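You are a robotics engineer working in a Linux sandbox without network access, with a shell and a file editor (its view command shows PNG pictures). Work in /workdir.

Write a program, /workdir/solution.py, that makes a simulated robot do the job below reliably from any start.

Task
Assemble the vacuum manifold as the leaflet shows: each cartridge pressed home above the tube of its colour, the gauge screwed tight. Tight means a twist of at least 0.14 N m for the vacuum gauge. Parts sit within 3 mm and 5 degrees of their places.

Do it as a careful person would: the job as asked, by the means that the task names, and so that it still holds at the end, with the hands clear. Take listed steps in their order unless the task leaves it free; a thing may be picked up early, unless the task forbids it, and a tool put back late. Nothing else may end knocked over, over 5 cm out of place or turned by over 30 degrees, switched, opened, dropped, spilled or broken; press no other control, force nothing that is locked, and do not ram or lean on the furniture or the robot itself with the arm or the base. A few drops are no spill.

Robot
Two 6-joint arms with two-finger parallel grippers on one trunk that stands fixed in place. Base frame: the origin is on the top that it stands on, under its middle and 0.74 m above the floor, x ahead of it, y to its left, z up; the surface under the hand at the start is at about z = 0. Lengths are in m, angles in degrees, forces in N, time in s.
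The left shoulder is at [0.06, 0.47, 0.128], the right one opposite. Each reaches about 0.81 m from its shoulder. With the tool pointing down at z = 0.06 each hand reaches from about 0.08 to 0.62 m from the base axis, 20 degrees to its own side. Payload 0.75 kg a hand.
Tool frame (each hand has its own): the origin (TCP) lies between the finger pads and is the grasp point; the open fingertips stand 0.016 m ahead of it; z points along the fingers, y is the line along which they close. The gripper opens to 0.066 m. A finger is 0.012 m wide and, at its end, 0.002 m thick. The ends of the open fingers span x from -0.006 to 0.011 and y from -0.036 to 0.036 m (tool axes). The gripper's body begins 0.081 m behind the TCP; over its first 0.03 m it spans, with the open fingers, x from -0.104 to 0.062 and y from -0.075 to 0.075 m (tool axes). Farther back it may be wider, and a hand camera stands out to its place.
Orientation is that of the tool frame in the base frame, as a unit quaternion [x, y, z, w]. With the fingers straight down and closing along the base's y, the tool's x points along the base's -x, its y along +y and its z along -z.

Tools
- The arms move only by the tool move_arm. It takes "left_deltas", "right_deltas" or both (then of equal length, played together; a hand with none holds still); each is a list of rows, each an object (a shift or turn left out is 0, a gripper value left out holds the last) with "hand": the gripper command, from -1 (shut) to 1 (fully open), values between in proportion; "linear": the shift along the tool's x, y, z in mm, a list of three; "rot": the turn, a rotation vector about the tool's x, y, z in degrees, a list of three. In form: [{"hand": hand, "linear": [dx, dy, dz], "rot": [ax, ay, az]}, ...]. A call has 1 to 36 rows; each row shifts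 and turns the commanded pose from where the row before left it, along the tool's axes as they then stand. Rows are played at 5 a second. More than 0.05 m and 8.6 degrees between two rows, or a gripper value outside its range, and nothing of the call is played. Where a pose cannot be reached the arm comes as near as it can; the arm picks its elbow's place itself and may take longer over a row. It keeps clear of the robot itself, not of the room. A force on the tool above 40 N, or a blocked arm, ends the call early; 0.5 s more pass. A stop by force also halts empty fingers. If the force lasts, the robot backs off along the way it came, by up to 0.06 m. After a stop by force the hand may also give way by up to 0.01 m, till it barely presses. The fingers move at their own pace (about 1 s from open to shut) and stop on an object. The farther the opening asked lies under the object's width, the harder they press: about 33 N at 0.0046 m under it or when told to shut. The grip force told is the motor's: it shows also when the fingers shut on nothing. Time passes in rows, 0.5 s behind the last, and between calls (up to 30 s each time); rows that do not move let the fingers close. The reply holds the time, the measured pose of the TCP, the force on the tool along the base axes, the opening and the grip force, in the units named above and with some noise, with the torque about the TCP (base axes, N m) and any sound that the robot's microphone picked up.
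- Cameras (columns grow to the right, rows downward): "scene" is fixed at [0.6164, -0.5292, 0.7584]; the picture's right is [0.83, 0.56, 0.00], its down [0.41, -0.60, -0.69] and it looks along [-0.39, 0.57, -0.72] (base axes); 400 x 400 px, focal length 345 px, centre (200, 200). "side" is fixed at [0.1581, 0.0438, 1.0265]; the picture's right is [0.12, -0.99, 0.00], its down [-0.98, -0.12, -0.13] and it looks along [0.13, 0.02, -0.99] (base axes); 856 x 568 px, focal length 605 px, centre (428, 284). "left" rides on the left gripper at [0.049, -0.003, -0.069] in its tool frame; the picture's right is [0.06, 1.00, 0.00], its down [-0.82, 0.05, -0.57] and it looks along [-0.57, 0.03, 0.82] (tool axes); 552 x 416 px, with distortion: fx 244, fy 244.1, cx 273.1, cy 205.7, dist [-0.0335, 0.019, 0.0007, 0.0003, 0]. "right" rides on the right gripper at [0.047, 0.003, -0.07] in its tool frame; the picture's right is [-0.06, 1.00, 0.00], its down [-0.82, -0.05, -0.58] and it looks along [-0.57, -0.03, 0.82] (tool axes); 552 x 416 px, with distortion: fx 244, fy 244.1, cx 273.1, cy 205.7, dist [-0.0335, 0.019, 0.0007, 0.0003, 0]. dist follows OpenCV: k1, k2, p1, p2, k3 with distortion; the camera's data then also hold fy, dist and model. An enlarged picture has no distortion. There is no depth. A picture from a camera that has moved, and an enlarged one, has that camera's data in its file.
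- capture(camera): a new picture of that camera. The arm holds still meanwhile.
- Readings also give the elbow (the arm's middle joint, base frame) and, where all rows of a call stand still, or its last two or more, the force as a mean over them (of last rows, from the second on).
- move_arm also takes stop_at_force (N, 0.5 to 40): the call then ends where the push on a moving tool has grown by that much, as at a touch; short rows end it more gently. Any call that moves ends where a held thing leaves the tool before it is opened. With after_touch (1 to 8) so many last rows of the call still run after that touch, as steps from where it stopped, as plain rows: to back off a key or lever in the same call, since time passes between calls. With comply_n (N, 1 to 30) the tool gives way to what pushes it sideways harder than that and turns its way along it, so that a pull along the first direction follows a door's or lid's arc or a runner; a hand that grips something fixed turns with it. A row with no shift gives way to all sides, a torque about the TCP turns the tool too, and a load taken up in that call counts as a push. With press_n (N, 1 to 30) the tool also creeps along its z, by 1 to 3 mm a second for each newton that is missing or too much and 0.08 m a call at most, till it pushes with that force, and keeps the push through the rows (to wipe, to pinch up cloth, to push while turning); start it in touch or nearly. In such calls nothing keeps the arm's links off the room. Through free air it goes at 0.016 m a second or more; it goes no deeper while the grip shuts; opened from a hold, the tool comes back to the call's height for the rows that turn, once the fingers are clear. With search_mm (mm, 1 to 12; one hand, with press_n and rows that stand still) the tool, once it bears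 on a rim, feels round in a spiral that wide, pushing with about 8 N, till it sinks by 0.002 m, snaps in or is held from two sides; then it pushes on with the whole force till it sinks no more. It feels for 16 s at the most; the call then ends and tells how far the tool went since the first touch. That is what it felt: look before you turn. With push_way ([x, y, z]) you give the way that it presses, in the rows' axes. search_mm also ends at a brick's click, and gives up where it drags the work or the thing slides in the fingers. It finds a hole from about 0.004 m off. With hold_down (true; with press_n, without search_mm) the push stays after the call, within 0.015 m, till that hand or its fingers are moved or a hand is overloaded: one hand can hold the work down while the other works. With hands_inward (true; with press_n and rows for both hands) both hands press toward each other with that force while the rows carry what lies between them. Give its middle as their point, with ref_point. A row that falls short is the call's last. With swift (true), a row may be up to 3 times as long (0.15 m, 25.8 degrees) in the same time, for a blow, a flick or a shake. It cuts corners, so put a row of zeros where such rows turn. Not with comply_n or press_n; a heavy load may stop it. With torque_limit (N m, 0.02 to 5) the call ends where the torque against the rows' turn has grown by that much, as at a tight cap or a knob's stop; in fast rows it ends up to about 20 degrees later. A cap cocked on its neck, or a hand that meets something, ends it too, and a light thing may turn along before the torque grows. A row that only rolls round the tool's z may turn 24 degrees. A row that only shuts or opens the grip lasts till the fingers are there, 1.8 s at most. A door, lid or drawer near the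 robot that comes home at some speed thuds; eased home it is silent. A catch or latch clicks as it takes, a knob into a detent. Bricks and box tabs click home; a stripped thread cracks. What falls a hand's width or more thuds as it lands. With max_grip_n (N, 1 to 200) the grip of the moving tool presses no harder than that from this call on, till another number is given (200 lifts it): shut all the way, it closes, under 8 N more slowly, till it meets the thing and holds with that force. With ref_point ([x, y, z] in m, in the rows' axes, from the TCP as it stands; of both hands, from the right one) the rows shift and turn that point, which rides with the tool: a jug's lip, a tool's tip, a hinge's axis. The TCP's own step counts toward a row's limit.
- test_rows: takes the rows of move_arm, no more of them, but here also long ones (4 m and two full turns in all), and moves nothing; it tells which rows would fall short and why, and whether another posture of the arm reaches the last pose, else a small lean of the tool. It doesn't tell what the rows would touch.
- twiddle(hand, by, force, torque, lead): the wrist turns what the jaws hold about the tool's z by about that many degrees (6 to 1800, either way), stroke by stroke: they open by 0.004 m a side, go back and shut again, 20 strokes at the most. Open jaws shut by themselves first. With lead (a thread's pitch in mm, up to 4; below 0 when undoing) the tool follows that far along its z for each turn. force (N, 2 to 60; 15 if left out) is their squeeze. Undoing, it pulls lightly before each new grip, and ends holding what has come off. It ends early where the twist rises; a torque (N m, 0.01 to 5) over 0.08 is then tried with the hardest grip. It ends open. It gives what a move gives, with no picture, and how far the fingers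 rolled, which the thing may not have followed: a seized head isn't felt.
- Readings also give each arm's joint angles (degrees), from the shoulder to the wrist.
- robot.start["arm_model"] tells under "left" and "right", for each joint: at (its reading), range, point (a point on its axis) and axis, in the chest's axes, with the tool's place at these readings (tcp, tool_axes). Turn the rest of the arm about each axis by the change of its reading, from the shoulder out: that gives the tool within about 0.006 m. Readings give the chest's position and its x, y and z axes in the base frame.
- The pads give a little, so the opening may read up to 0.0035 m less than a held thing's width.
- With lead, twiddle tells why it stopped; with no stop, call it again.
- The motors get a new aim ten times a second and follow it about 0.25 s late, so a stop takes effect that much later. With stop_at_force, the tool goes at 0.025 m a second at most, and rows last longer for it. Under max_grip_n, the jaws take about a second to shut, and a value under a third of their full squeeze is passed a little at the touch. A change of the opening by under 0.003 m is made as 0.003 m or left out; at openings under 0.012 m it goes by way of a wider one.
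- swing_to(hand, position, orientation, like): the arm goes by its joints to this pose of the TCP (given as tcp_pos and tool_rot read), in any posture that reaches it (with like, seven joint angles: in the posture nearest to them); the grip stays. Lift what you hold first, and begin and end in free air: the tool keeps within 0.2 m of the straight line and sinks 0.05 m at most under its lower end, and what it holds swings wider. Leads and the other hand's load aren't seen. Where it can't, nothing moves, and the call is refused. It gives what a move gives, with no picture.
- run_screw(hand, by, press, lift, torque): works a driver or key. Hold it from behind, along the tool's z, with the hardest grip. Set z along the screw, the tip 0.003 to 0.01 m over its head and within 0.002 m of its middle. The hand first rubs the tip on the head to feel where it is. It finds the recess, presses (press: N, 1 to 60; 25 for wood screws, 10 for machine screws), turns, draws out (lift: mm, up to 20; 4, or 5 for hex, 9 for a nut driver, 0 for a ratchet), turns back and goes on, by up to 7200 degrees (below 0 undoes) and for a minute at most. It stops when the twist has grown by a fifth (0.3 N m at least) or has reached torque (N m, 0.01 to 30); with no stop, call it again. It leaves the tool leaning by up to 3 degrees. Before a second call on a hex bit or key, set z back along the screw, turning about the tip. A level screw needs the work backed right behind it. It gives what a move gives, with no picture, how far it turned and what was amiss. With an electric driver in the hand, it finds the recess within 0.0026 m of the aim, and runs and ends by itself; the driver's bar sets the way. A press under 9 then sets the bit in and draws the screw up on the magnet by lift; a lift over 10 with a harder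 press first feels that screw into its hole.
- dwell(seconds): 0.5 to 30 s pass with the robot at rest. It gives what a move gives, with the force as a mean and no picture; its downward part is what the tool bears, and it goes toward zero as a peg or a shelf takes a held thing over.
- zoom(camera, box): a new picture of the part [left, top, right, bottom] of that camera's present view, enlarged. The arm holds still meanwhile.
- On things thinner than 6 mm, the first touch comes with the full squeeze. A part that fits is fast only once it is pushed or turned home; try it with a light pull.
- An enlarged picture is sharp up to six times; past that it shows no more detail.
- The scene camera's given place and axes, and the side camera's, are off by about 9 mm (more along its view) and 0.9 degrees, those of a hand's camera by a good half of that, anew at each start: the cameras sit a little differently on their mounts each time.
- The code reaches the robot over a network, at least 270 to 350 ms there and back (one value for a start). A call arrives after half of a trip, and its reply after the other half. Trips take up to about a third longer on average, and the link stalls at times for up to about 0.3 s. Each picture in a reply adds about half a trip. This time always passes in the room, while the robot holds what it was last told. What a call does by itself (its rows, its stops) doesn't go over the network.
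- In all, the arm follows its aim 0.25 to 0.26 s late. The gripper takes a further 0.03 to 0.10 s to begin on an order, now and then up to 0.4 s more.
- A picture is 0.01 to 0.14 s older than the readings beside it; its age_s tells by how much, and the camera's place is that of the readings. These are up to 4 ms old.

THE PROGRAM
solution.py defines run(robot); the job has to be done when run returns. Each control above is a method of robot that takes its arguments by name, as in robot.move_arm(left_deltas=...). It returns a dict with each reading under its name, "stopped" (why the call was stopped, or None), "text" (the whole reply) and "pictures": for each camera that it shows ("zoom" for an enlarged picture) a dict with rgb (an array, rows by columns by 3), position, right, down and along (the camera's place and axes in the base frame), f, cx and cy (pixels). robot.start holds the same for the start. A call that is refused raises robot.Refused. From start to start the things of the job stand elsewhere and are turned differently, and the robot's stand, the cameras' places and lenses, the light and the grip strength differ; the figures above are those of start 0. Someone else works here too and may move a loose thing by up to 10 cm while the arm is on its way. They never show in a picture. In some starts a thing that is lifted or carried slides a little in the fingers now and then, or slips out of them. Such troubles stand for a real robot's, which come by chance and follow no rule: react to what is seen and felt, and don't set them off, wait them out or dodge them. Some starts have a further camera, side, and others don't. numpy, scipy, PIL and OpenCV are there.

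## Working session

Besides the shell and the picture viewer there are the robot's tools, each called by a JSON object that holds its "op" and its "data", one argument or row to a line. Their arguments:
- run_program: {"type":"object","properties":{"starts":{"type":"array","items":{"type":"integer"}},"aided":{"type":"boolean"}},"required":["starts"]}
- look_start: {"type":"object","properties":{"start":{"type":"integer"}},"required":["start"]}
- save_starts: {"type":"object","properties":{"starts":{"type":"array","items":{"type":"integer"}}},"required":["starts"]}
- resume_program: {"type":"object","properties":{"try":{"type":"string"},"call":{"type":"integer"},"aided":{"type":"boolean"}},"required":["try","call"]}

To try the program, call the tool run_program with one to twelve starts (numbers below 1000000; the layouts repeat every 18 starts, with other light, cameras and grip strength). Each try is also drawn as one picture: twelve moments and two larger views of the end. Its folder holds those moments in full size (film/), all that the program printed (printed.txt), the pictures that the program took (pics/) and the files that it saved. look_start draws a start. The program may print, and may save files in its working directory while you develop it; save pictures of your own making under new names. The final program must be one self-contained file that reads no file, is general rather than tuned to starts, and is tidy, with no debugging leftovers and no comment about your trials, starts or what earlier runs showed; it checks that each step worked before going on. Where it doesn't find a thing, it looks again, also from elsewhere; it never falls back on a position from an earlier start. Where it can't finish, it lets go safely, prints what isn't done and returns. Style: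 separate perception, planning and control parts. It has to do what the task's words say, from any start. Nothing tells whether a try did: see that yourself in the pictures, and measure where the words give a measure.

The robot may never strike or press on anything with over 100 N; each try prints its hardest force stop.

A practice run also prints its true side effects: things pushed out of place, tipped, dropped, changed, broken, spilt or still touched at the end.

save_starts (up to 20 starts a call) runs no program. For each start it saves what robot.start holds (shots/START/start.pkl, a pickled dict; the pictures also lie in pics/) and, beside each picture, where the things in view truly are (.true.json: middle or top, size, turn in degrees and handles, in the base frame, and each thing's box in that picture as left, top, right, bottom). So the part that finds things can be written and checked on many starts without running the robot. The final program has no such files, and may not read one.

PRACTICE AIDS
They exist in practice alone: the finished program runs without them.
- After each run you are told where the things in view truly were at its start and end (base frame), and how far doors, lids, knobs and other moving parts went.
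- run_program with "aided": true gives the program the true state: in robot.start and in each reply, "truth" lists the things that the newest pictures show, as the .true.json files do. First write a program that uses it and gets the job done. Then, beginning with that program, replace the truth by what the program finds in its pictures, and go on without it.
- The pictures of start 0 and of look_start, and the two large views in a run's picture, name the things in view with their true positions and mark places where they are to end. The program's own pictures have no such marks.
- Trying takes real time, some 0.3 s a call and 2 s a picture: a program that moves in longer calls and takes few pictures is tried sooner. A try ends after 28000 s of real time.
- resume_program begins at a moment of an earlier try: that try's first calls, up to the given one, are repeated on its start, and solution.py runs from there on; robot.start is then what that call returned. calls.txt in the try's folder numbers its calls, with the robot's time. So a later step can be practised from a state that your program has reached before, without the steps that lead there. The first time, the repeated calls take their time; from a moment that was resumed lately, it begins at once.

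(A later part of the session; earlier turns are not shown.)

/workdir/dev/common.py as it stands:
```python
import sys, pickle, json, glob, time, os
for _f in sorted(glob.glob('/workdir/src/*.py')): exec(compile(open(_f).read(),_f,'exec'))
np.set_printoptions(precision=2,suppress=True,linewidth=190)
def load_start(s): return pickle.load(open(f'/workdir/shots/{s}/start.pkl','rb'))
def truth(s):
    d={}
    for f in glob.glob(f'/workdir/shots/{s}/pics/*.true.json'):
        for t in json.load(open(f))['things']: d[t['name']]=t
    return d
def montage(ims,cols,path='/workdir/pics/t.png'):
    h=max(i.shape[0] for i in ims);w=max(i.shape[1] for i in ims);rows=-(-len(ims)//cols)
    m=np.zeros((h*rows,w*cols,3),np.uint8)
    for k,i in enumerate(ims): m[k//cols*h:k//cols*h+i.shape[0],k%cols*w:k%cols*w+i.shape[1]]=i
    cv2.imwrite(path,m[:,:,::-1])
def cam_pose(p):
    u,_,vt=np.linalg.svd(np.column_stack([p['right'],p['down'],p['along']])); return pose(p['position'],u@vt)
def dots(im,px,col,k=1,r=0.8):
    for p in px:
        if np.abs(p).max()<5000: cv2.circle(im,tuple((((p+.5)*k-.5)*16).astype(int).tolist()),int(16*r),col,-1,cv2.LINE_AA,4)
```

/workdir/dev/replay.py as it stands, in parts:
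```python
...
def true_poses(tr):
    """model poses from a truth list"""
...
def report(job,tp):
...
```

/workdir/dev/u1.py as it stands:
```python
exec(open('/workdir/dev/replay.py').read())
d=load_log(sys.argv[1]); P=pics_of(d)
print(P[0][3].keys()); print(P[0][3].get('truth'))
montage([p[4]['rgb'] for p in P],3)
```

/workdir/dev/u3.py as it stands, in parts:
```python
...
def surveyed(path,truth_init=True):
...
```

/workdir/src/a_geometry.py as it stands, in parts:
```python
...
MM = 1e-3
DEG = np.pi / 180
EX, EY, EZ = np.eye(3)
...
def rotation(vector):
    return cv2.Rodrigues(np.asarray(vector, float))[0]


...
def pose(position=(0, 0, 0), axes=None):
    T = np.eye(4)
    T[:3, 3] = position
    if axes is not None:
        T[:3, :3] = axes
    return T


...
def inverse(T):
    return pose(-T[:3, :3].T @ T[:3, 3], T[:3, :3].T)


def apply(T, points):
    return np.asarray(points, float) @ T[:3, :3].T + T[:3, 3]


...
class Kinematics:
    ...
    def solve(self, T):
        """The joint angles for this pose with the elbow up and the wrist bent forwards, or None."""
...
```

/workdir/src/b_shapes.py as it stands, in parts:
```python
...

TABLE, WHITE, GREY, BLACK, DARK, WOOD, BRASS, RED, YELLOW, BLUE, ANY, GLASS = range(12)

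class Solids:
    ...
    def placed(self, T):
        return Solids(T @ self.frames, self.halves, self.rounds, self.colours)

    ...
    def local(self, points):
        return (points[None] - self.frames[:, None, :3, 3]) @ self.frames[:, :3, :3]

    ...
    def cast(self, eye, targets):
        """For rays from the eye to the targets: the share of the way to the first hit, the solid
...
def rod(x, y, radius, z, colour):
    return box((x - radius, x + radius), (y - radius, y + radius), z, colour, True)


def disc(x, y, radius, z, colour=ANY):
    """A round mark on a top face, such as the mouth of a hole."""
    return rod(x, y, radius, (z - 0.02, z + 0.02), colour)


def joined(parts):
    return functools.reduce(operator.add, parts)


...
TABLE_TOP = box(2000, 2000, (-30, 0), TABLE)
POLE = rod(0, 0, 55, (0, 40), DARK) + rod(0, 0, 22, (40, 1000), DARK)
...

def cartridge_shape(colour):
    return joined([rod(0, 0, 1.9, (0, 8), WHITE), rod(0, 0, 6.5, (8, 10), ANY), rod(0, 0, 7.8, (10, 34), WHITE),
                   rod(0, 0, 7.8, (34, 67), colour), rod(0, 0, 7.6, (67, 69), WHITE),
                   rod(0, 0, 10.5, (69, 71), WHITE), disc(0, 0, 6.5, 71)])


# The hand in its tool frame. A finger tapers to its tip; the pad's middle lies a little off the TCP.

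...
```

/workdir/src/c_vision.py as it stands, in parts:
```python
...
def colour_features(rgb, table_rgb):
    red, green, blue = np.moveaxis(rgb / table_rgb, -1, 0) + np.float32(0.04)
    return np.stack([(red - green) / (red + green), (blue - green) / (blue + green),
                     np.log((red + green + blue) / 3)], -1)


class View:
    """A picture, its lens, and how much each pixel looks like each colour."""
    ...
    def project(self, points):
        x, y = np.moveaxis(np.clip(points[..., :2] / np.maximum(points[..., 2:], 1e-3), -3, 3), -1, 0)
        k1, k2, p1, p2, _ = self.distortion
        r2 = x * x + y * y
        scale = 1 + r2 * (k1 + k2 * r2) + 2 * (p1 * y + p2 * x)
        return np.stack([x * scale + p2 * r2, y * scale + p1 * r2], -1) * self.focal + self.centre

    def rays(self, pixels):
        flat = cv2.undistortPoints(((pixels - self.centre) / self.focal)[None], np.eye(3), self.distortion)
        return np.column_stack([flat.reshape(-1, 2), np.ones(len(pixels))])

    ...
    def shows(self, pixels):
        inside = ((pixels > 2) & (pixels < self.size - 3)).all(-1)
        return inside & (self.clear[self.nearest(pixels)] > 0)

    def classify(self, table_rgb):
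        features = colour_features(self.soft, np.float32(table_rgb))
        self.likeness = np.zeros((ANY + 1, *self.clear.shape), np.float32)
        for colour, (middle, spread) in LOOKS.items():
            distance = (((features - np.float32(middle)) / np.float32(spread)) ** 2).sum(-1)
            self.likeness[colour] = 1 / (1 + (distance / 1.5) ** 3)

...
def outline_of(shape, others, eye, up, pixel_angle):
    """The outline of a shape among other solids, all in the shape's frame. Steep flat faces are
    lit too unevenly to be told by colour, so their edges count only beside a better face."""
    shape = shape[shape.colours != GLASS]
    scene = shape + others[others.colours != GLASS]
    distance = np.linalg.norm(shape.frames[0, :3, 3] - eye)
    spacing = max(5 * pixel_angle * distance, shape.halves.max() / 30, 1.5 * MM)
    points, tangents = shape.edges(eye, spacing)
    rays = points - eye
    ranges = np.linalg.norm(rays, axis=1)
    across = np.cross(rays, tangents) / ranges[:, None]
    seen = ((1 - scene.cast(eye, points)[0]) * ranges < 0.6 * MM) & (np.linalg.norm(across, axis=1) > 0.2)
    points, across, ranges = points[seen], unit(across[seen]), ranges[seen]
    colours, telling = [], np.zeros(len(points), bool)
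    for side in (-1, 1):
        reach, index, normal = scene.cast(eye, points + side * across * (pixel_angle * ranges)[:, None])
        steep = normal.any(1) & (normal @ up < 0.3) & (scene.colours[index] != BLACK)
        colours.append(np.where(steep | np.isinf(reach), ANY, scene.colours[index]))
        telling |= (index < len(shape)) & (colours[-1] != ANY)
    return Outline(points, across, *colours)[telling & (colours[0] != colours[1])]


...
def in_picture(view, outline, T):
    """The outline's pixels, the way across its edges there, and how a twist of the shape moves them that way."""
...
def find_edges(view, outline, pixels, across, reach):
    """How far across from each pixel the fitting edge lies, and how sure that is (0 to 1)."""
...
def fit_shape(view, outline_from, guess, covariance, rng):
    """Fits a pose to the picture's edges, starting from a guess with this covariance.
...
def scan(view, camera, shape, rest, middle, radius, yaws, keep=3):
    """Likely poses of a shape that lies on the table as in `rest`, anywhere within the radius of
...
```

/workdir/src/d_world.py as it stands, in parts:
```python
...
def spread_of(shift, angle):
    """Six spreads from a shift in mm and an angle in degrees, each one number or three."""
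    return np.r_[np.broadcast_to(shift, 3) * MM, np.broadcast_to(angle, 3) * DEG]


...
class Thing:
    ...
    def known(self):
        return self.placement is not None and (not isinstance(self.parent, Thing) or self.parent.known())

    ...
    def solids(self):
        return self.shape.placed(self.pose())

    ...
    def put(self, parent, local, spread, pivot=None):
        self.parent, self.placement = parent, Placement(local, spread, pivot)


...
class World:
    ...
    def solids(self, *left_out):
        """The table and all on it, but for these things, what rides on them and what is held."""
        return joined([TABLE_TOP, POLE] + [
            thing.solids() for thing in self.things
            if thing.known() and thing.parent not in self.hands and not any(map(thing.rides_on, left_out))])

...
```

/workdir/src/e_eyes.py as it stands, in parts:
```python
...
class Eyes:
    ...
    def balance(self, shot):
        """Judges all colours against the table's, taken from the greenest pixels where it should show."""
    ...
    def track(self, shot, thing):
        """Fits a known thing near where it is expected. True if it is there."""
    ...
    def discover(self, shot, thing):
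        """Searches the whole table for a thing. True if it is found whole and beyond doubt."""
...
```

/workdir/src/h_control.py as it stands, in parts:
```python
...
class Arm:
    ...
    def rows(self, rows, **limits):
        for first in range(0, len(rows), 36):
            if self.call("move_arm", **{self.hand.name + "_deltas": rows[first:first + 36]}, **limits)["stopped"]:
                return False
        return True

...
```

View /workdir/pics/t.png

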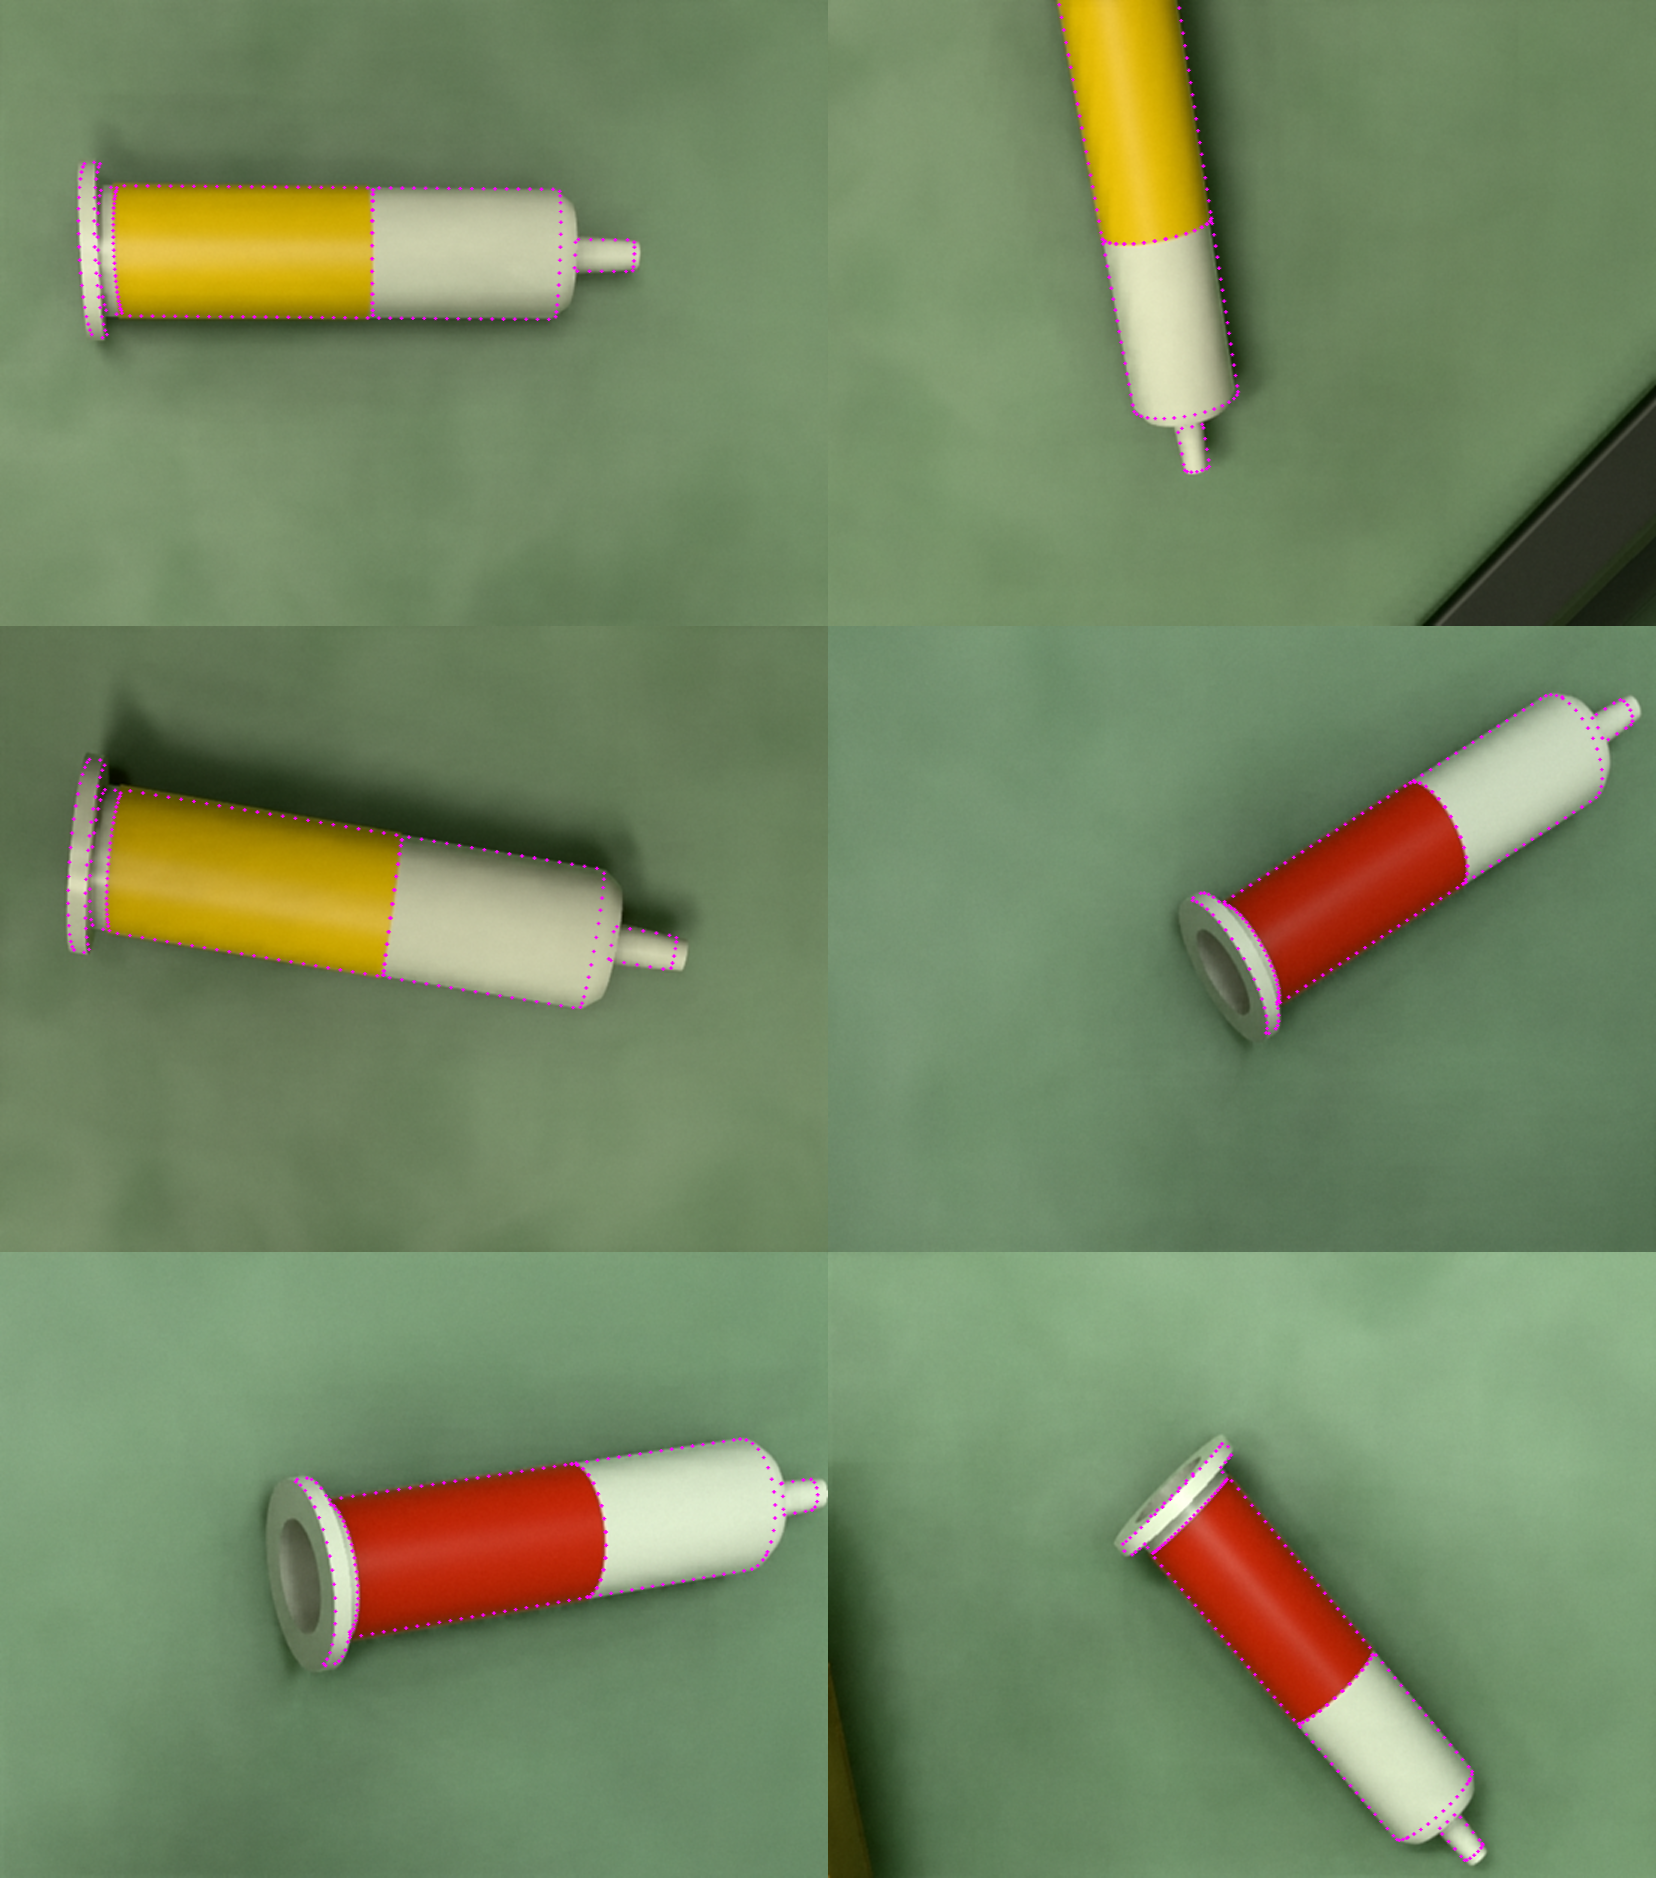

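```bash
cd /workdir && python3 - <<'EOF'
p='/workdir/src/b_shapes.py'; s=open(p).read()
s=s.replace("TABLE, WHITE, GREY, BLACK, DARK, WOOD, BRASS, RED, YELLOW, BLUE, ANY, GLASS = range(12)",
"# ANY may have any colour, VAGUE has no edge to go by, and GLASS hides nothing.\nTABLE, WHITE, GREY, BLACK, DARK, WOOD, BRASS, RED, YELLOW, BLUE, ANY, VAGUE, GLASS = range(13)")
s=s.replace("rod(0, 0, 6.5, (8, 10), ANY)","rod(0, 0, 7.8, (7.6, 10), VAGUE)").replace("rod(0, 0, 1.9, (0, 8), WHITE)","rod(0, 0, 1.9, (0, 7.6), WHITE)")
open(p,'w').write(s)
p='/workdir/src/c_vision.py'; s=open(p).read()
s=s.replace("""        steep = normal.any(1) & (normal @ up < 0.3) & (scene.colours[index] != BLACK)
""","""        steep = normal.any(1) & (normal @ up < 0.3) & ~np.isin(scene.colours[index], (BLACK, VAGUE))
""")
s=s.replace("[telling & (colours[0] != colours[1])]","[telling & (colours[0] != colours[1]) & (np.maximum(*colours) < VAGUE)]")
open(p,'w').write(s)
EOF
cat > dev/faces.py <<'EOF'
def face_fit(shape,obs,fixed=(),prior=1.0,verbose=True):
    """obs: list of (view, outline_from, T, pose covariance).  Prints the shift of each face in mm."""
    keys={};rows=[]
    for n,(v,of,T,cov) in enumerate(obs):
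        o=of(T); o=o[v.shows(v.project(apply(T,o.points)))]
        if len(o)<10: continue
        px,ac,mv=in_picture(v,o,T); z=apply(T,o.points)[:,2]; grain=max(1,0.3*MM*v.focal/np.median(z))
        off,sure=find_edges(v,o,px,ac,2.5*grain+ 0.5*MM*v.focal/np.median(z))
        L=shape.local(o.points)
        for j in range(len(o)):
            ent={}
            for i in range(len(shape)):
                if shape.colours[i]==GLASS and not shape.rounds[i]: continue
                l=L[i,j];h=shape.halves[i];R=shape.frames[i,:3,:3];e=3e-5
                if shape.rounds[i]:
                    r=np.hypot(*l[:2])
                    if abs(r-h[0])<e and abs(l[2])<h[2]+e:
                        ent[i,'r']=R@np.r_[l[:2]/r,0]
                        if abs(abs(l[2])-h[2])<e: ent['z',round((shape.frames[i,:3,3]@R[:,2]+l[2])/MM,1),round(R[2,2])]=R[:,2]
                elif (np.abs(l)<h+e).all() and (np.abs(np.abs(l)-h)<e).sum()>=2:
                    for k in range(3):
                        if abs(abs(l[k])-h[k])<e: ent['xyz'[k],round((shape.frames[i,:3,3]@R[:,k]+l[k])/MM,1),1]=R[:,k]
            rows.append((n,mv[j],{keys.setdefault(k,len(keys)):mv[j,:3]@d for k,d in ent.items()},off[j],sure[j],grain,min(1,60/len(o))))
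    N=6*len(obs);A=np.zeros((len(rows),N+len(keys)))
    for r,(n,m,ent,*_) in enumerate(rows):
        A[r,6*n:6*n+6]=m
        for k,x in ent.items(): A[r,N+k]=x
    b,s,g,w0=np.array([r[3:] for r in rows]).T
    P=np.zeros((A.shape[1],)*2)
    for n,ob in enumerate(obs): P[6*n:6*n+6,6*n:6*n+6]=np.linalg.inv(ob[3])
    for k,i in keys.items(): P[N+i,N+i]=1/((0.03 if k[:2] in fixed else prior)*MM)**2
    x=np.zeros(A.shape[1])
    for it in range(8):
        w=w0*s/(1+((b-A@x)/g/(1.5 if it<4 else 0.7))**2)/(0.5*g)**2
        H=(A.T*w)@A+P; x=np.linalg.solve(H,(A.T*w)@b)
    sd=np.sqrt(np.diag(np.linalg.inv(H)))
    for k,i in sorted(keys.items(),key=lambda t:str(t[0])):
        used=np.abs(A[:,N+i])>1e-6
        name=('solid %d r=%.2f'%(k[0],shape.halves[k[0],0]/MM)) if k[1]=='r' else '%s=%.1f%s'%(k[0],k[1],'' if k[2] else '(lying)')
        print('  %-22s %+.2f +-%.2f  n=%d sure=%.2f'%(name,x[N+i]/MM,sd[N+i]/MM,used.sum(),s[used].mean()))
    print('  rms px',np.sqrt(np.average(((b-A@x)/g)**2,weights=w)))
EOF
cat > dev/u5.py <<'EOF'
exec(open('/workdir/dev/replay.py').read()); exec(open('/workdir/dev/faces.py').read())
d=pickle.load(open('/workdir/runs/005_start0/calib.pkl','rb'))
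tp=true_poses(truth(0).values()); rng=np.random.default_rng(0)
def table_of(v):
    rgb=v.soft[::8,::8].reshape(-1,3)+1; rgb=rgb[rgb[:,1]>0.4*np.percentile(rgb[:,1],80)]; g=rgb[:,1]/rgb[:,0]
    return np.median(rgb[g>=np.percentile(g,80)],0)
obs=[]
for e in d['log']:
    if 'cart' in e['name']:
        col=RED if 'red' in e['name'] else YELLOW
        v=View(e['zoom']); v.classify(table_of(v)); C=cam_pose(e['zoom']); sh=cartridge_shape(col)
        rest=pose((0,0,9*MM),rotation(EY*87.4*DEG))@pose((0,0,-36*MM))
        pl=scan(v,C,sh,rest,tp[e['name']][:2,3],0.05,np.arange(0,360,5)*DEG,1)[0]
        of=lambda T,sh=sh,pl=pl,v=v:outline_of(sh,TABLE_TOP.placed(inverse(pl)),inverse(T)[:3,3],pl[2,:3],1/v.focal)
        T=inverse(C)@pl
        for sp in (spread_of(5,4),spread_of(2,2)):
            f=fit_shape(v,of,T,np.diag(sp**2),rng); T=f.T
        print(f.quality,f.count,(C@T)[:3,3]/MM,np.arccos((C@T)[2,2])/DEG)
        obs.append((v,of,T,np.diag(spread_of(10,5)**2)))
face_fit(sh,obs,[('z',0.0),('z',71.0)])
EOF
python3 dev/u5.py
```

```text
0.5597972969115843 198 [299.51  66.05  -8.09] 88.34205777847181
0.46941508166494367 119 [284.75  62.1    4.48] 88.64054625040697
0.49089605839919237 198 [297.07  61.96  -6.29] 87.35104253292447
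0.5791736448718922 183 [329.93 -30.97   8.86] 89.14151048459082
0.6020235151564195 181 [325.15 -30.31   7.93] 88.7907093161999
0.4719177026481845 183 [332.46 -30.88  -1.86] 92.44821489208478
  z=0.0                  -0.00 +-0.03  n=41 sure=0.53
  z=10.0                 +0.26 +-0.63  n=16 sure=0.79
  z=34.0                 +0.30 +-0.09  n=180 sure=0.81
  z=67.0                 -0.33 +-0.05  n=130 sure=0.83
  z=69.0                 -0.23 +-0.06  n=95 sure=0.82
  z=71.0                 +0.00 +-0.03  n=92 sure=0.88
  solid 0 r=1.90         -0.01 +-0.05  n=81 sure=0.63
  solid 1 r=7.80         -0.02 +-0.14  n=16 sure=0.79
  solid 2 r=7.80         -0.07 +-0.04  n=388 sure=0.71
  solid 3 r=7.80         +0.01 +-0.04  n=504 sure=0.55
  solid 4 r=7.60         +0.23 +-0.11  n=95 sure=0.80
  solid 5 r=10.50        +0.11 +-0.07  n=170 sure=0.84
  rms px 0.29639516666878607
```

```bash
cd /workdir && python3 - <<'EOF'
p='/workdir/src/b_shapes.py'; s=open(p).read()
a=s.index("def cartridge_shape"); b=s.index("# The hand in its tool frame")
s=s[:a]+'''def cartridge_shape(colour):
    return joined([rod(0, 0, 1.9, (0, 7.8), WHITE), rod(0, 0, 7.75, (7.8, 10.3), VAGUE),
                   rod(0, 0, 7.75, (10.3, 34.3), WHITE), rod(0, 0, 7.8, (34.3, 66.7), colour),
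                   rod(0, 0, 7.75, (66.7, 68.8), WHITE), rod(0, 0, 10.6, (68.8, 71), WHITE), disc(0, 0, 6.5, 71)])


'''+s[b:]
open(p,'w').write(s)
EOF
cat > dev/u6.py <<'EOF'
import sys; _a=sys.argv; sys.argv=_a[:1]
exec(open('/workdir/dev/u3.py').read())
from collections import defaultdict
names='TABLE WHITE GREY BLACK DARK WOOD BRASS RED YELLOW BLUE ANY VAGUE GLASS'.split()
data=defaultdict(list)
for s in (0,8,12,14,15,17):
    d,job,shots,tp=surveyed(f'runs/008_start{s}')
    for th in [job.gauge,*job.tubes.values()]: th.put(None,tp[th.name],spread_of(0.3,0.3))
    if 'leaflet' in tp: job.leaflet.put(None,tp['leaflet'],spread_of(0.3,0.3))
    for th in job.cartridges.values():
        for shot in shots:
            if not th.known(): job.eyes.discover(shot,th)
            else: job.eyes.track(shot,th)
    print(s,[h.table_rgb for h in job.hands]); report(job,{k:v for k,v in tp.items() if 'tube' not in k and 'gauge' not in k})
    things=[t for t in job.world.things if t.known()]
    sol=joined([TABLE_TOP,POLE]+[t.solids() for t in things]); owner=np.array(['table']+['pole']*2+[t.name.split()[-1] for t in things for _ in range(len(t.shape))])
    keep=~((sol.colours==GLASS)); sol=sol[keep]; owner=owner[keep]
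    for shot in shots:
        v=shot.view; C=shot.pose(); shot.hand.table_rgb=shot.hand.table_rgb; job.eyes.balance(shot)
        F=colour_features(v.soft,np.float32(shot.hand.table_rgb))
        yy,xx=np.mgrid[0:416:2,0:552:2]; px=np.column_stack([xx.ravel(),yy.ravel()]).astype(float)
        tg=apply(C,v.rays(px)); parts=[sol.cast(C[:3,3],tg[i:i+8000]) for i in range(0,len(tg),8000)]
        reach,idx,nrm=[np.concatenate(x) for x in zip(*parts)]
        steep=nrm.any(1)&(nrm[:,2]<0.3); spot=C[:3,3]+(tg-C[:3,3])*np.minimum(reach,9)[:,None]
        ok=v.shows(px)&np.isfinite(reach)&((idx>0)|((spot[:,:2]>(0.08,-.35))&(spot[:,:2]<(.55,.35))).all(1))
        lab=(idx*2+steep).reshape(yy.shape).astype(np.float32); k=np.ones((2,2),np.uint8)
        ok&=(cv2.erode(lab,k)==cv2.dilate(lab,k)).ravel()
        f=F[yy,xx].reshape(-1,3)
        for i in np.unique(idx[ok]):
            for st in (0,1):
                m=ok&(idx==i)&(steep==st)
                if m.any() and sol.colours[i]<ANY: data[names[sol.colours[i]],owner[i],st,s].append(f[m])
pickle.dump({k:np.vstack(v).astype(np.float16) for k,v in data.items()},open('dev/colours.pkl','wb'))
EOF
python3 dev/u6.py && cat > dev/u7.py <<'EOF'
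import pickle,numpy as np
np.set_printoptions(precision=2,suppress=True,linewidth=190,floatmode='fixed',sign=' ')
D=pickle.load(open('dev/colours.pkl','rb'))
for key in sorted({k[:3] for k in D}):
    arrs=[D[k].astype(float) for k in D if k[:3]==key]; a=np.vstack(arrs)
    if len(a)<60: continue
    med=np.array([np.median(x,0) for x in arrs if len(x)>10])
    print('%-26s n=%6d'%('%s %s %d'%key,len(a)),*[np.percentile(a[:,i],[10,50,90]) for i in range(3)],' starts',*[np.array([med[:,i].min(),med[:,i].max()]) for i in range(3)])
EOF
python3 dev/u7.py
```

```text
0 [array([121.92, 151.26, 109.15], dtype=float32), array([119.83, 156.42, 117.3 ], dtype=float32)]
  lid               [ 0.09  0.03 -0.02] 0.1 n=7
  stand             [-0.51 -0.01 -0.15] -0.3 n=9
  rack              [-0.06  0.15 -0.45] -0.1 n=7
  tank              [0.41 0.01 0.57] -0.2 n=9
  red cartridge     [-0.63  0.5  -0.12] n=7
  yellow cartridge  [-1.46  0.39  1.07] n=3
  blue cartridge    [ 0.7  -0.82  0.09] n=5
  leaflet           [0. 0. 0.] 0.0 n=0
8 [array([118.26, 148.71, 110.47], dtype=float32), array([126.41, 162.85, 122.62], dtype=float32)]
  lid               [ 0.03  0.28 -0.06] 0.4 n=6
  stand             [ 0.43 -0.04  0.18] 0.2 n=6
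  rack              [-0.46  0.16 -0.45] -0.2 n=5
  tank              [ 0.13 -0.04  0.55] -0.4 n=10
  red cartridge     [ 0.62 -0.17 -0.5 ] n=8
  yellow cartridge  [-65.4  101.57  -0.02] n=1
  blue cartridge    [-0.11  0.03 -0.05] n=8
  leaflet           [0. 0. 0.] 0.0 n=0
12 [array([102.42, 127.38,  89.03], dtype=float32), array([ 93.79, 118.36,  81.22], dtype=float32)]
  lid               [0. 0. 0.] 0.0 n=0
  stand             [0.26 0.05 0.06] 0.1 n=5
  rack              [-0.34  0.06 -0.37] 0.2 n=8
  tank              [ 0.36 -0.05  0.39] -0.2 n=5
  red cartridge     [0.4  0.65 0.8 ] n=4
  yellow cartridge  [317.74 -27.81  -0.02] n=1
  blue cartridge    [-0.14 -0.08 -0.01] n=4
14 [array([119.85, 142.58, 104.83], dtype=float32), array([141.97, 178.41, 134.71], dtype=float32)]
  lid               [ 0.68 -0.11 -0.06] 0.2 n=4
  stand             [-0.27 -0.03  0.08] -0.4 n=8
  rack              [-0.08 -0.27 -0.47] -0.3 n=8
  tank              [-0.02  0.11  0.89] -0.0 n=10
  red cartridge     [-0.41  0.95 -0.58] n=10
  yellow cartridge  [-0.13 -1.07  0.03] n=2
  blue cartridge    [-0.29 -0.33 -0.28] n=7
  leaflet           [0. 0. 0.] 0.0 n=0
15 [array([107.02, 142.14, 113.52], dtype=float32), array([130.72, 163.92, 127.63], dtype=float32)]
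  lid               [ 0.02  0.14 -0.06] 0.1 n=7
  stand             [-0.12  0.24  0.06] -0.4 n=9
  rack              [ 0.26  0.04 -0.25] 0.1 n=5
  tank              [-0.15 -0.13  0.06] 0.1 n=3
  red cartridge     [-0.53  0.72  0.01] n=10
  yellow cartridge  [-1.07  1.43 -0.13] n=2
  blue cartridge    [-0.67  0.17  1.17] n=10
  leaflet           [0. 0. 0.] 0.0 n=0
17 [array([110.17, 140.88, 102.22], dtype=float32), array([110.1 , 142.91, 109.77], dtype=float32)]
  lid               [0.1  0.08 0.25] -0.2 n=9
  stand             [0.58 0.17 0.16] -0.2 n=8
  rack              [-0.21  0.15 -0.56] -0.1 n=5
  tank              [-0.16  0.15  0.4 ] 0.0 n=9
  red cartridge     [-0.12 -1.18 -0.05] n=6
  yellow cartridge  [ 0.32 -0.34 -0.24] n=5
  blue cartridge    [-1.03 -0.28 -0.33] n=7
  leaflet           [0. 0. 0.] 0.0 n=0
BLACK gauge 0              n=   294 [ 0.12  0.21  0.27] [-0.64 -0.32  0.02] [-1.58 -0.84 -0.00]  starts [ 0.16  0.24] [-0.52 -0.24] [-1.49 -0.21]
BLACK lid 0                n=  1025 [ 0.05  0.09  0.12] [-0.13  0.02  0.07] [-1.23 -0.52  0.07]  starts [ 0.07  0.14] [-0.04  0.04] [-0.81 -0.37]
BLACK tank 0               n= 47773 [-0.00  0.06  0.10] [-0.09 -0.01  0.05] [-1.05 -0.74 -0.46]  starts [ 0.03  0.09] [-0.04  0.02] [-0.83 -0.66]
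BLUE cartridge 0           n=   694 [-0.43 -0.22 -0.07] [ 0.24  0.34  0.39] [-0.59 -0.17  0.08]  starts [-0.31 -0.15] [ 0.31  0.39] [-0.32 -0.11]
BLUE tube 0                n=   508 [-0.45 -0.08  0.16] [ 0.01  0.28  0.36] [-1.13 -0.88 -0.41]  starts [-0.16 -0.00] [ 0.26  0.36] [-0.92 -0.66]
BRASS lid 0                n=   246 [ 0.16  0.21  0.24] [-0.71 -0.40 -0.08] [-0.27 -0.09  0.35]  starts [ 0.19  0.27] [-0.62 -0.29] [-0.17  0.32]
BRASS tank 0               n=   228 [ 0.07  0.18  0.23] [-0.66 -0.28 -0.10] [-0.83 -0.30  0.34]  starts [ 0.08  0.22] [-0.40 -0.17] [-0.65  0.24]
DARK pole 0                n= 43735 [-0.06  0.01  0.09] [-0.16  0.01  0.13] [-1.66 -0.67  0.10]  starts [ 0.00  0.01] [-0.00  0.01] [-0.79 -0.59]
GREY rack 0                n=  9727 [ 0.10  0.11  0.12] [ 0.07  0.08  0.09] [ 0.14  0.30  0.41]  starts [ 0.10  0.12] [ 0.07  0.09] [ 0.21  0.38]
GREY rack 1                n=   869 [ 0.10  0.11  0.14] [-0.00  0.02  0.05] [-0.52 -0.28 -0.06]  starts [ 0.10  0.14] [ 0.01  0.03] [-0.48 -0.16]
RED cartridge 0            n=   934 [ 0.41  0.57  0.66] [-0.33 -0.09  0.02] [-0.58 -0.19  0.04]  starts [ 0.52  0.59] [-0.48 -0.04] [-0.89 -0.12]
RED tube 0                 n=   335 [ 0.35  0.53  0.64] [-0.69 -0.53 -0.16] [-0.92 -0.71 -0.18]  starts [ 0.49  0.56] [-0.57 -0.45] [-0.85 -0.39]
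TABLE table 0              n=544291 [-0.01  0.00  0.02] [-0.02  0.00  0.02] [-0.08  0.07  0.19]  starts [-0.00  0.00] [ 0.00  0.01] [ 0.03  0.09]
WHITE cartridge 0          n=  1538 [ 0.07  0.10  0.11] [ 0.04  0.07  0.09] [ 0.15  0.53  0.68]  starts [ 0.09  0.11] [ 0.07  0.09] [ 0.47  0.59]
WHITE gauge 0              n=  1599 [ 0.10  0.11  0.15] [ 0.07  0.08  0.12] [ 0.48  0.62  0.84]  starts [ 0.11  0.15] [ 0.08  0.11] [ 0.55  0.89]
WHITE leaflet 0            n=253487 [ 0.10  0.11  0.13] [ 0.03  0.06  0.07] [ 0.01  0.44  0.57]  starts [ 0.10  0.12] [ 0.05  0.06] [ 0.41  0.50]
WHITE lid 0                n= 18928 [ 0.10  0.11  0.12] [ 0.07  0.08  0.09] [ 0.54  0.65  0.76]  starts [ 0.10  0.12] [ 0.07  0.09] [ 0.62  0.82]
WHITE lid 1                n=   284 [ 0.04  0.07  0.12] [-0.09 -0.01  0.05] [-0.56 -0.18  0.21]  starts [ 0.05  0.11] [-0.06  0.02] [-0.38  0.10]
WOOD stand 0               n= 33895 [ 0.19  0.22  0.25] [-0.22 -0.12 -0.07] [-0.04  0.16  0.35]  starts [ 0.20  0.26] [-0.21 -0.10] [ 0.14  0.20]
WOOD stand 1               n=  3999 [ 0.12  0.19  0.24] [-0.68 -0.55 -0.22] [-1.05 -0.84 -0.48]  starts [ 0.17  0.25] [-0.62 -0.32] [-0.95 -0.47]
YELLOW cartridge 0         n=   701 [-0.09  0.18  0.20] [-0.67 -0.41  0.26] [-0.35  0.20  0.37]  starts [-0.26  0.66] [-0.54  0.37] [-0.35  0.28]
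YELLOW tube 0              n=   244 [ 0.19  0.23  0.26] [-0.87 -0.55  0.02] [-0.45 -0.25  0.78]  starts [ 0.20  0.26] [-0.76  0.05] [-0.38  0.83]
```

```bash
cd /workdir && python3 dev/u1.py runs/008_start12 > /dev/null
```

```text
(no output)
```

View /workdir/pics/t.png

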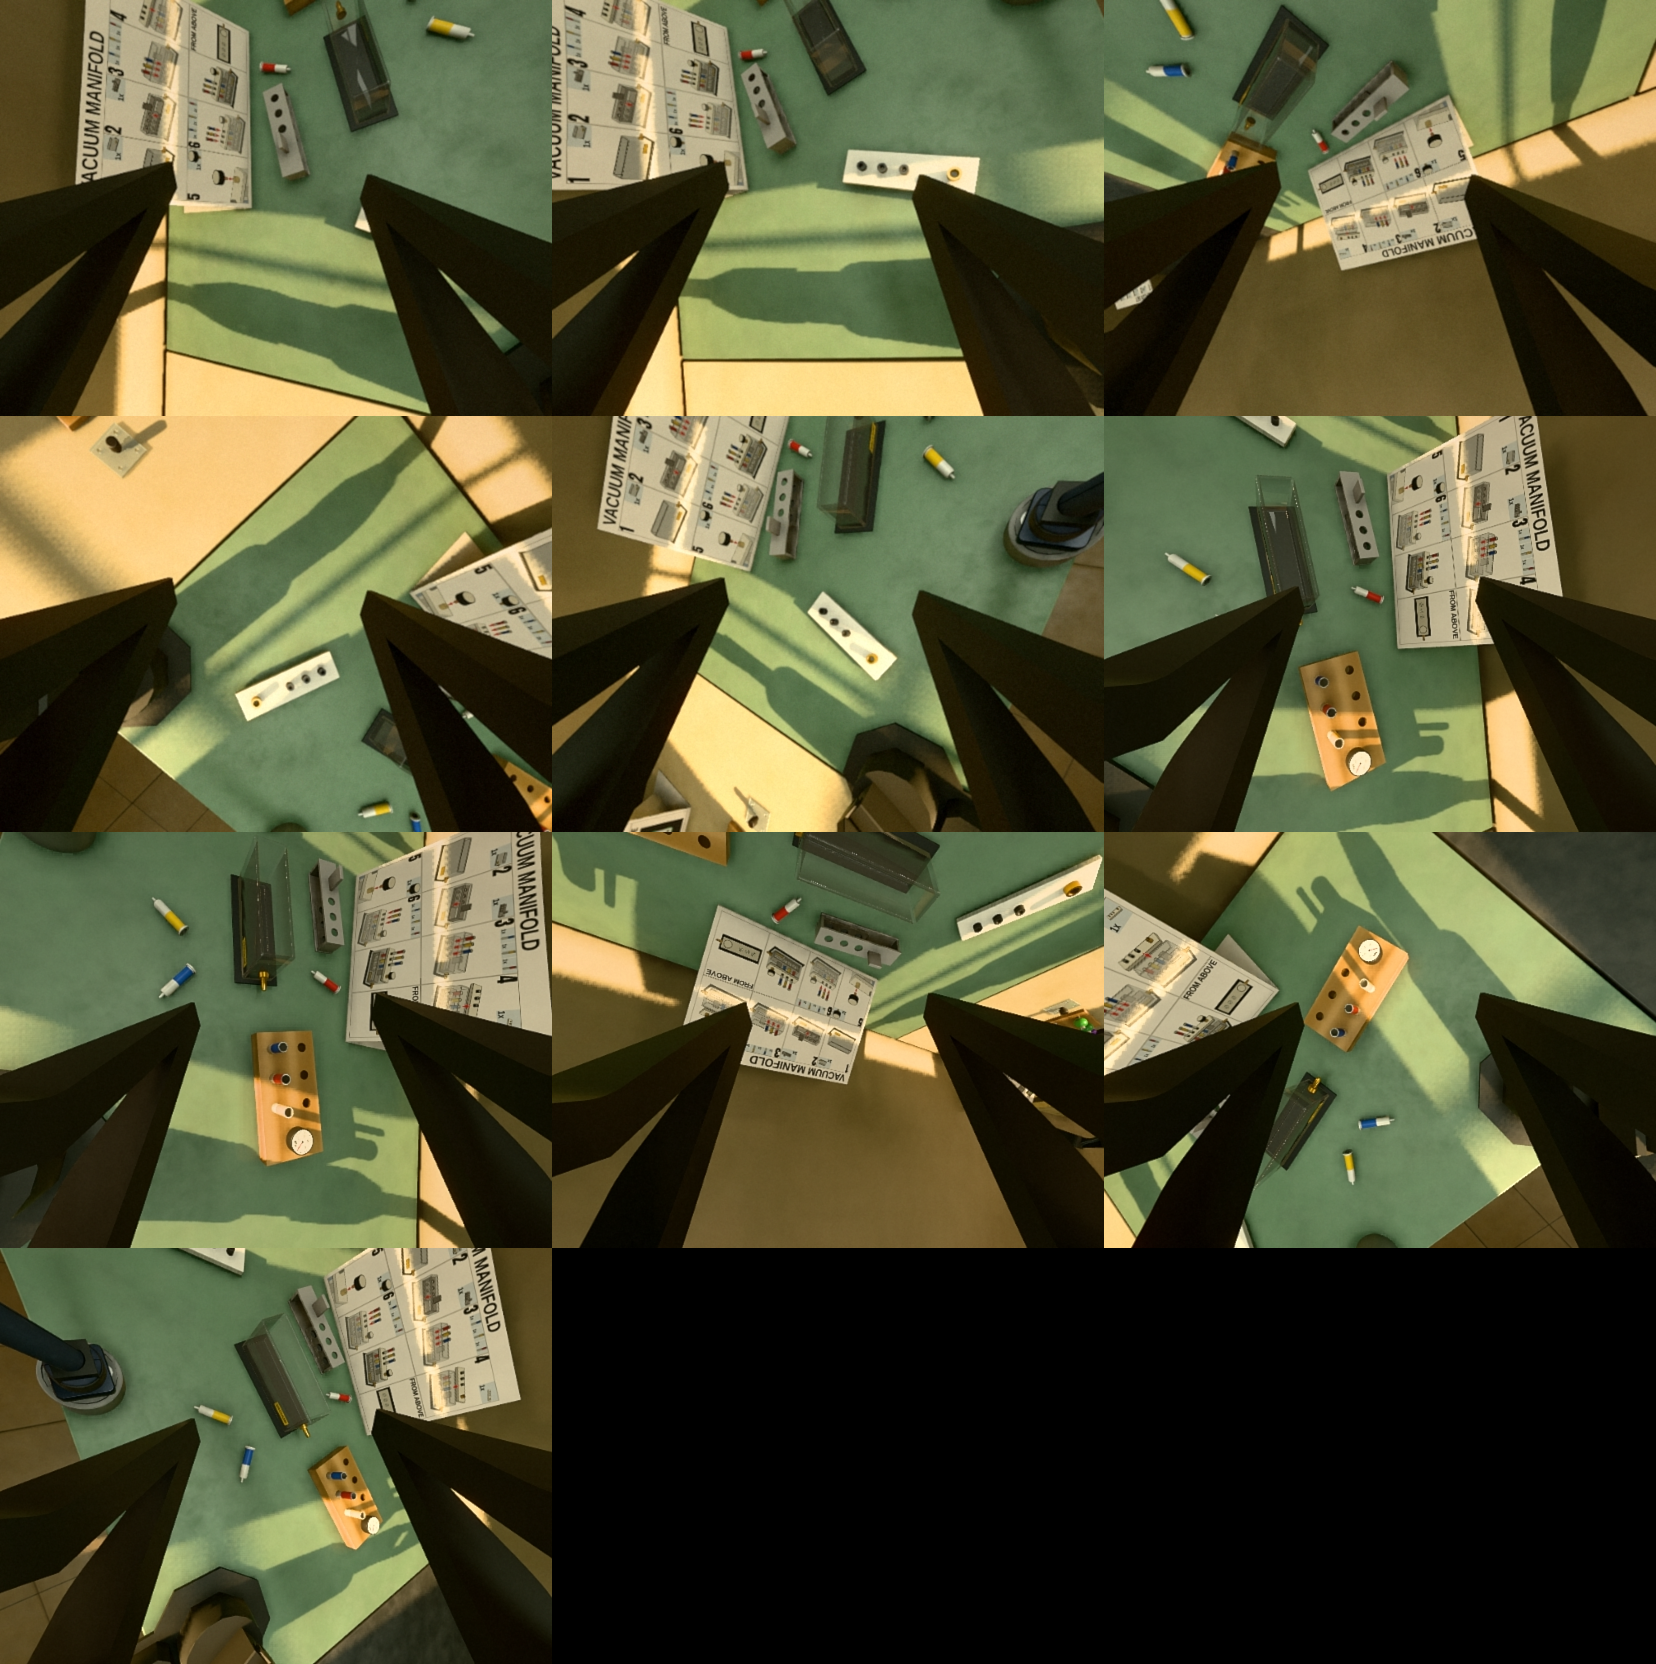

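{"op": "save_starts", "data": {
  "starts": [18,19,20,21,22,23,24,25,26,27,28,29,30,31,32,33,34,35,36,37]
}}

```text
shots/18: start.pkl, pics/000_scene.true.json, pics/000_right.true.json, pics/000_left.true.json, pics/000_side.true.json
shots/19: start.pkl, pics/000_scene.true.json, pics/000_right.true.json, pics/000_left.true.json, pics/000_side.true.json
shots/20: start.pkl, pics/000_scene.true.json, pics/000_right.true.json, pics/000_left.true.json, pics/000_side.true.json
shots/21: start.pkl, pics/000_scene.true.json, pics/000_right.true.json, pics/000_left.true.json, pics/000_side.true.json
shots/22: start.pkl, pics/000_scene.true.json, pics/000_right.true.json, pics/000_left.true.json, pics/000_side.true.json
shots/23: start.pkl, pics/000_scene.true.json, pics/000_right.true.json, pics/000_left.true.json, pics/000_side.true.json
shots/24: start.pkl, pics/000_scene.true.json, pics/000_right.true.json, pics/000_left.true.json, pics/000_side.true.json
shots/25: start.pkl, pics/000_scene.true.json, pics/000_right.true.json, pics/000_left.true.json, pics/000_side.true.json
shots/26: start.pkl, pics/000_scene.true.json, pics/000_right.true.json, pics/000_left.true.json, pics/000_side.true.json
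shots/27: start.pkl, pics/000_scene.true.json, pics/000_right.true.json, pics/000_left.true.json, pics/000_side.true.json
shots/28: start.pkl, pics/000_scene.true.json, pics/000_right.true.json, pics/000_left.true.json, pics/000_side.true.json
shots/29: start.pkl, pics/000_scene.true.json, pics/000_right.true.json, pics/000_left.true.json, pics/000_side.true.json
shots/30: start.pkl, pics/000_scene.true.json, pics/000_right.true.json, pics/000_left.true.json, pics/000_side.true.json
shots/31: start.pkl, pics/000_scene.true.json, pics/000_right.true.json, pics/000_left.true.json, pics/000_side.true.json
shots/32: start.pkl, pics/000_scene.true.json, pics/000_right.true.json, pics/000_left.true.json, pics/000_side.true.json
shots/33: start.pkl, pics/000_scene.true.json, pics/000_right.true.json, pics/000_left.true.json, pics/000_side.true.json
shots/34: start.pkl, pics/000_scene.true.json, pics/000_right.true.json, pics/000_left.true.json, pics/000_side.true.json
shots/35: start.pkl, pics/000_scene.true.json, pics/000_right.true.json, pics/000_left.true.json, pics/000_side.true.json
shots/36: start.pkl, pics/000_scene.true.json, pics/000_right.true.json, pics/000_left.true.json, pics/000_side.true.json
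shots/37: start.pkl, pics/000_scene.true.json, pics/000_right.true.json, pics/000_left.true.json, pics/000_side.true.json
```

{"op": "save_starts", "data": {
  "starts": [38,39,40,41,42,43,44,45,46,47,48,49,50,51,52,53,54,55,56,57]
}}

```text
shots/38: start.pkl, pics/000_scene.true.json, pics/000_right.true.json, pics/000_left.true.json, pics/000_side.true.json
shots/39: start.pkl, pics/000_scene.true.json, pics/000_right.true.json, pics/000_left.true.json, pics/000_side.true.json
shots/40: start.pkl, pics/000_scene.true.json, pics/000_right.true.json, pics/000_left.true.json, pics/000_side.true.json
shots/41: start.pkl, pics/000_scene.true.json, pics/000_right.true.json, pics/000_left.true.json, pics/000_side.true.json
shots/42: start.pkl, pics/000_scene.true.json, pics/000_right.true.json, pics/000_left.true.json, pics/000_side.true.json
shots/43: start.pkl, pics/000_scene.true.json, pics/000_right.true.json, pics/000_left.true.json, pics/000_side.true.json
shots/44: start.pkl, pics/000_scene.true.json, pics/000_right.true.json, pics/000_left.true.json, pics/000_side.true.json
shots/45: start.pkl, pics/000_scene.true.json, pics/000_right.true.json, pics/000_left.true.json, pics/000_side.true.json
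shots/46: start.pkl, pics/000_scene.true.json, pics/000_right.true.json, pics/000_left.true.json, pics/000_side.true.json
shots/47: start.pkl, pics/000_scene.true.json, pics/000_right.true.json, pics/000_left.true.json, pics/000_side.true.json
shots/48: start.pkl, pics/000_scene.true.json, pics/000_right.true.json, pics/000_left.true.json, pics/000_side.true.json
shots/49: start.pkl, pics/000_scene.true.json, pics/000_right.true.json, pics/000_left.true.json, pics/000_side.true.json
shots/50: start.pkl, pics/000_scene.true.json, pics/000_right.true.json, pics/000_left.true.json, pics/000_side.true.json
shots/51: start.pkl, pics/000_scene.true.json, pics/000_right.true.json, pics/000_left.true.json, pics/000_side.true.json
shots/52: start.pkl, pics/000_scene.true.json, pics/000_right.true.json, pics/000_left.true.json, pics/000_side.true.json
shots/53: start.pkl, pics/000_scene.true.json, pics/000_right.true.json, pics/000_left.true.json, pics/000_side.true.json
shots/54: start.pkl, pics/000_scene.true.json, pics/000_right.true.json, pics/000_left.true.json, pics/000_side.true.json
shots/55: start.pkl, pics/000_scene.true.json, pics/000_right.true.json, pics/000_left.true.json, pics/000_side.true.json
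shots/56: start.pkl, pics/000_scene.true.json, pics/000_right.true.json, pics/000_left.true.json, pics/000_side.true.json
shots/57: start.pkl, pics/000_scene.true.json, pics/000_right.true.json, pics/000_left.true.json, pics/000_side.true.json
```

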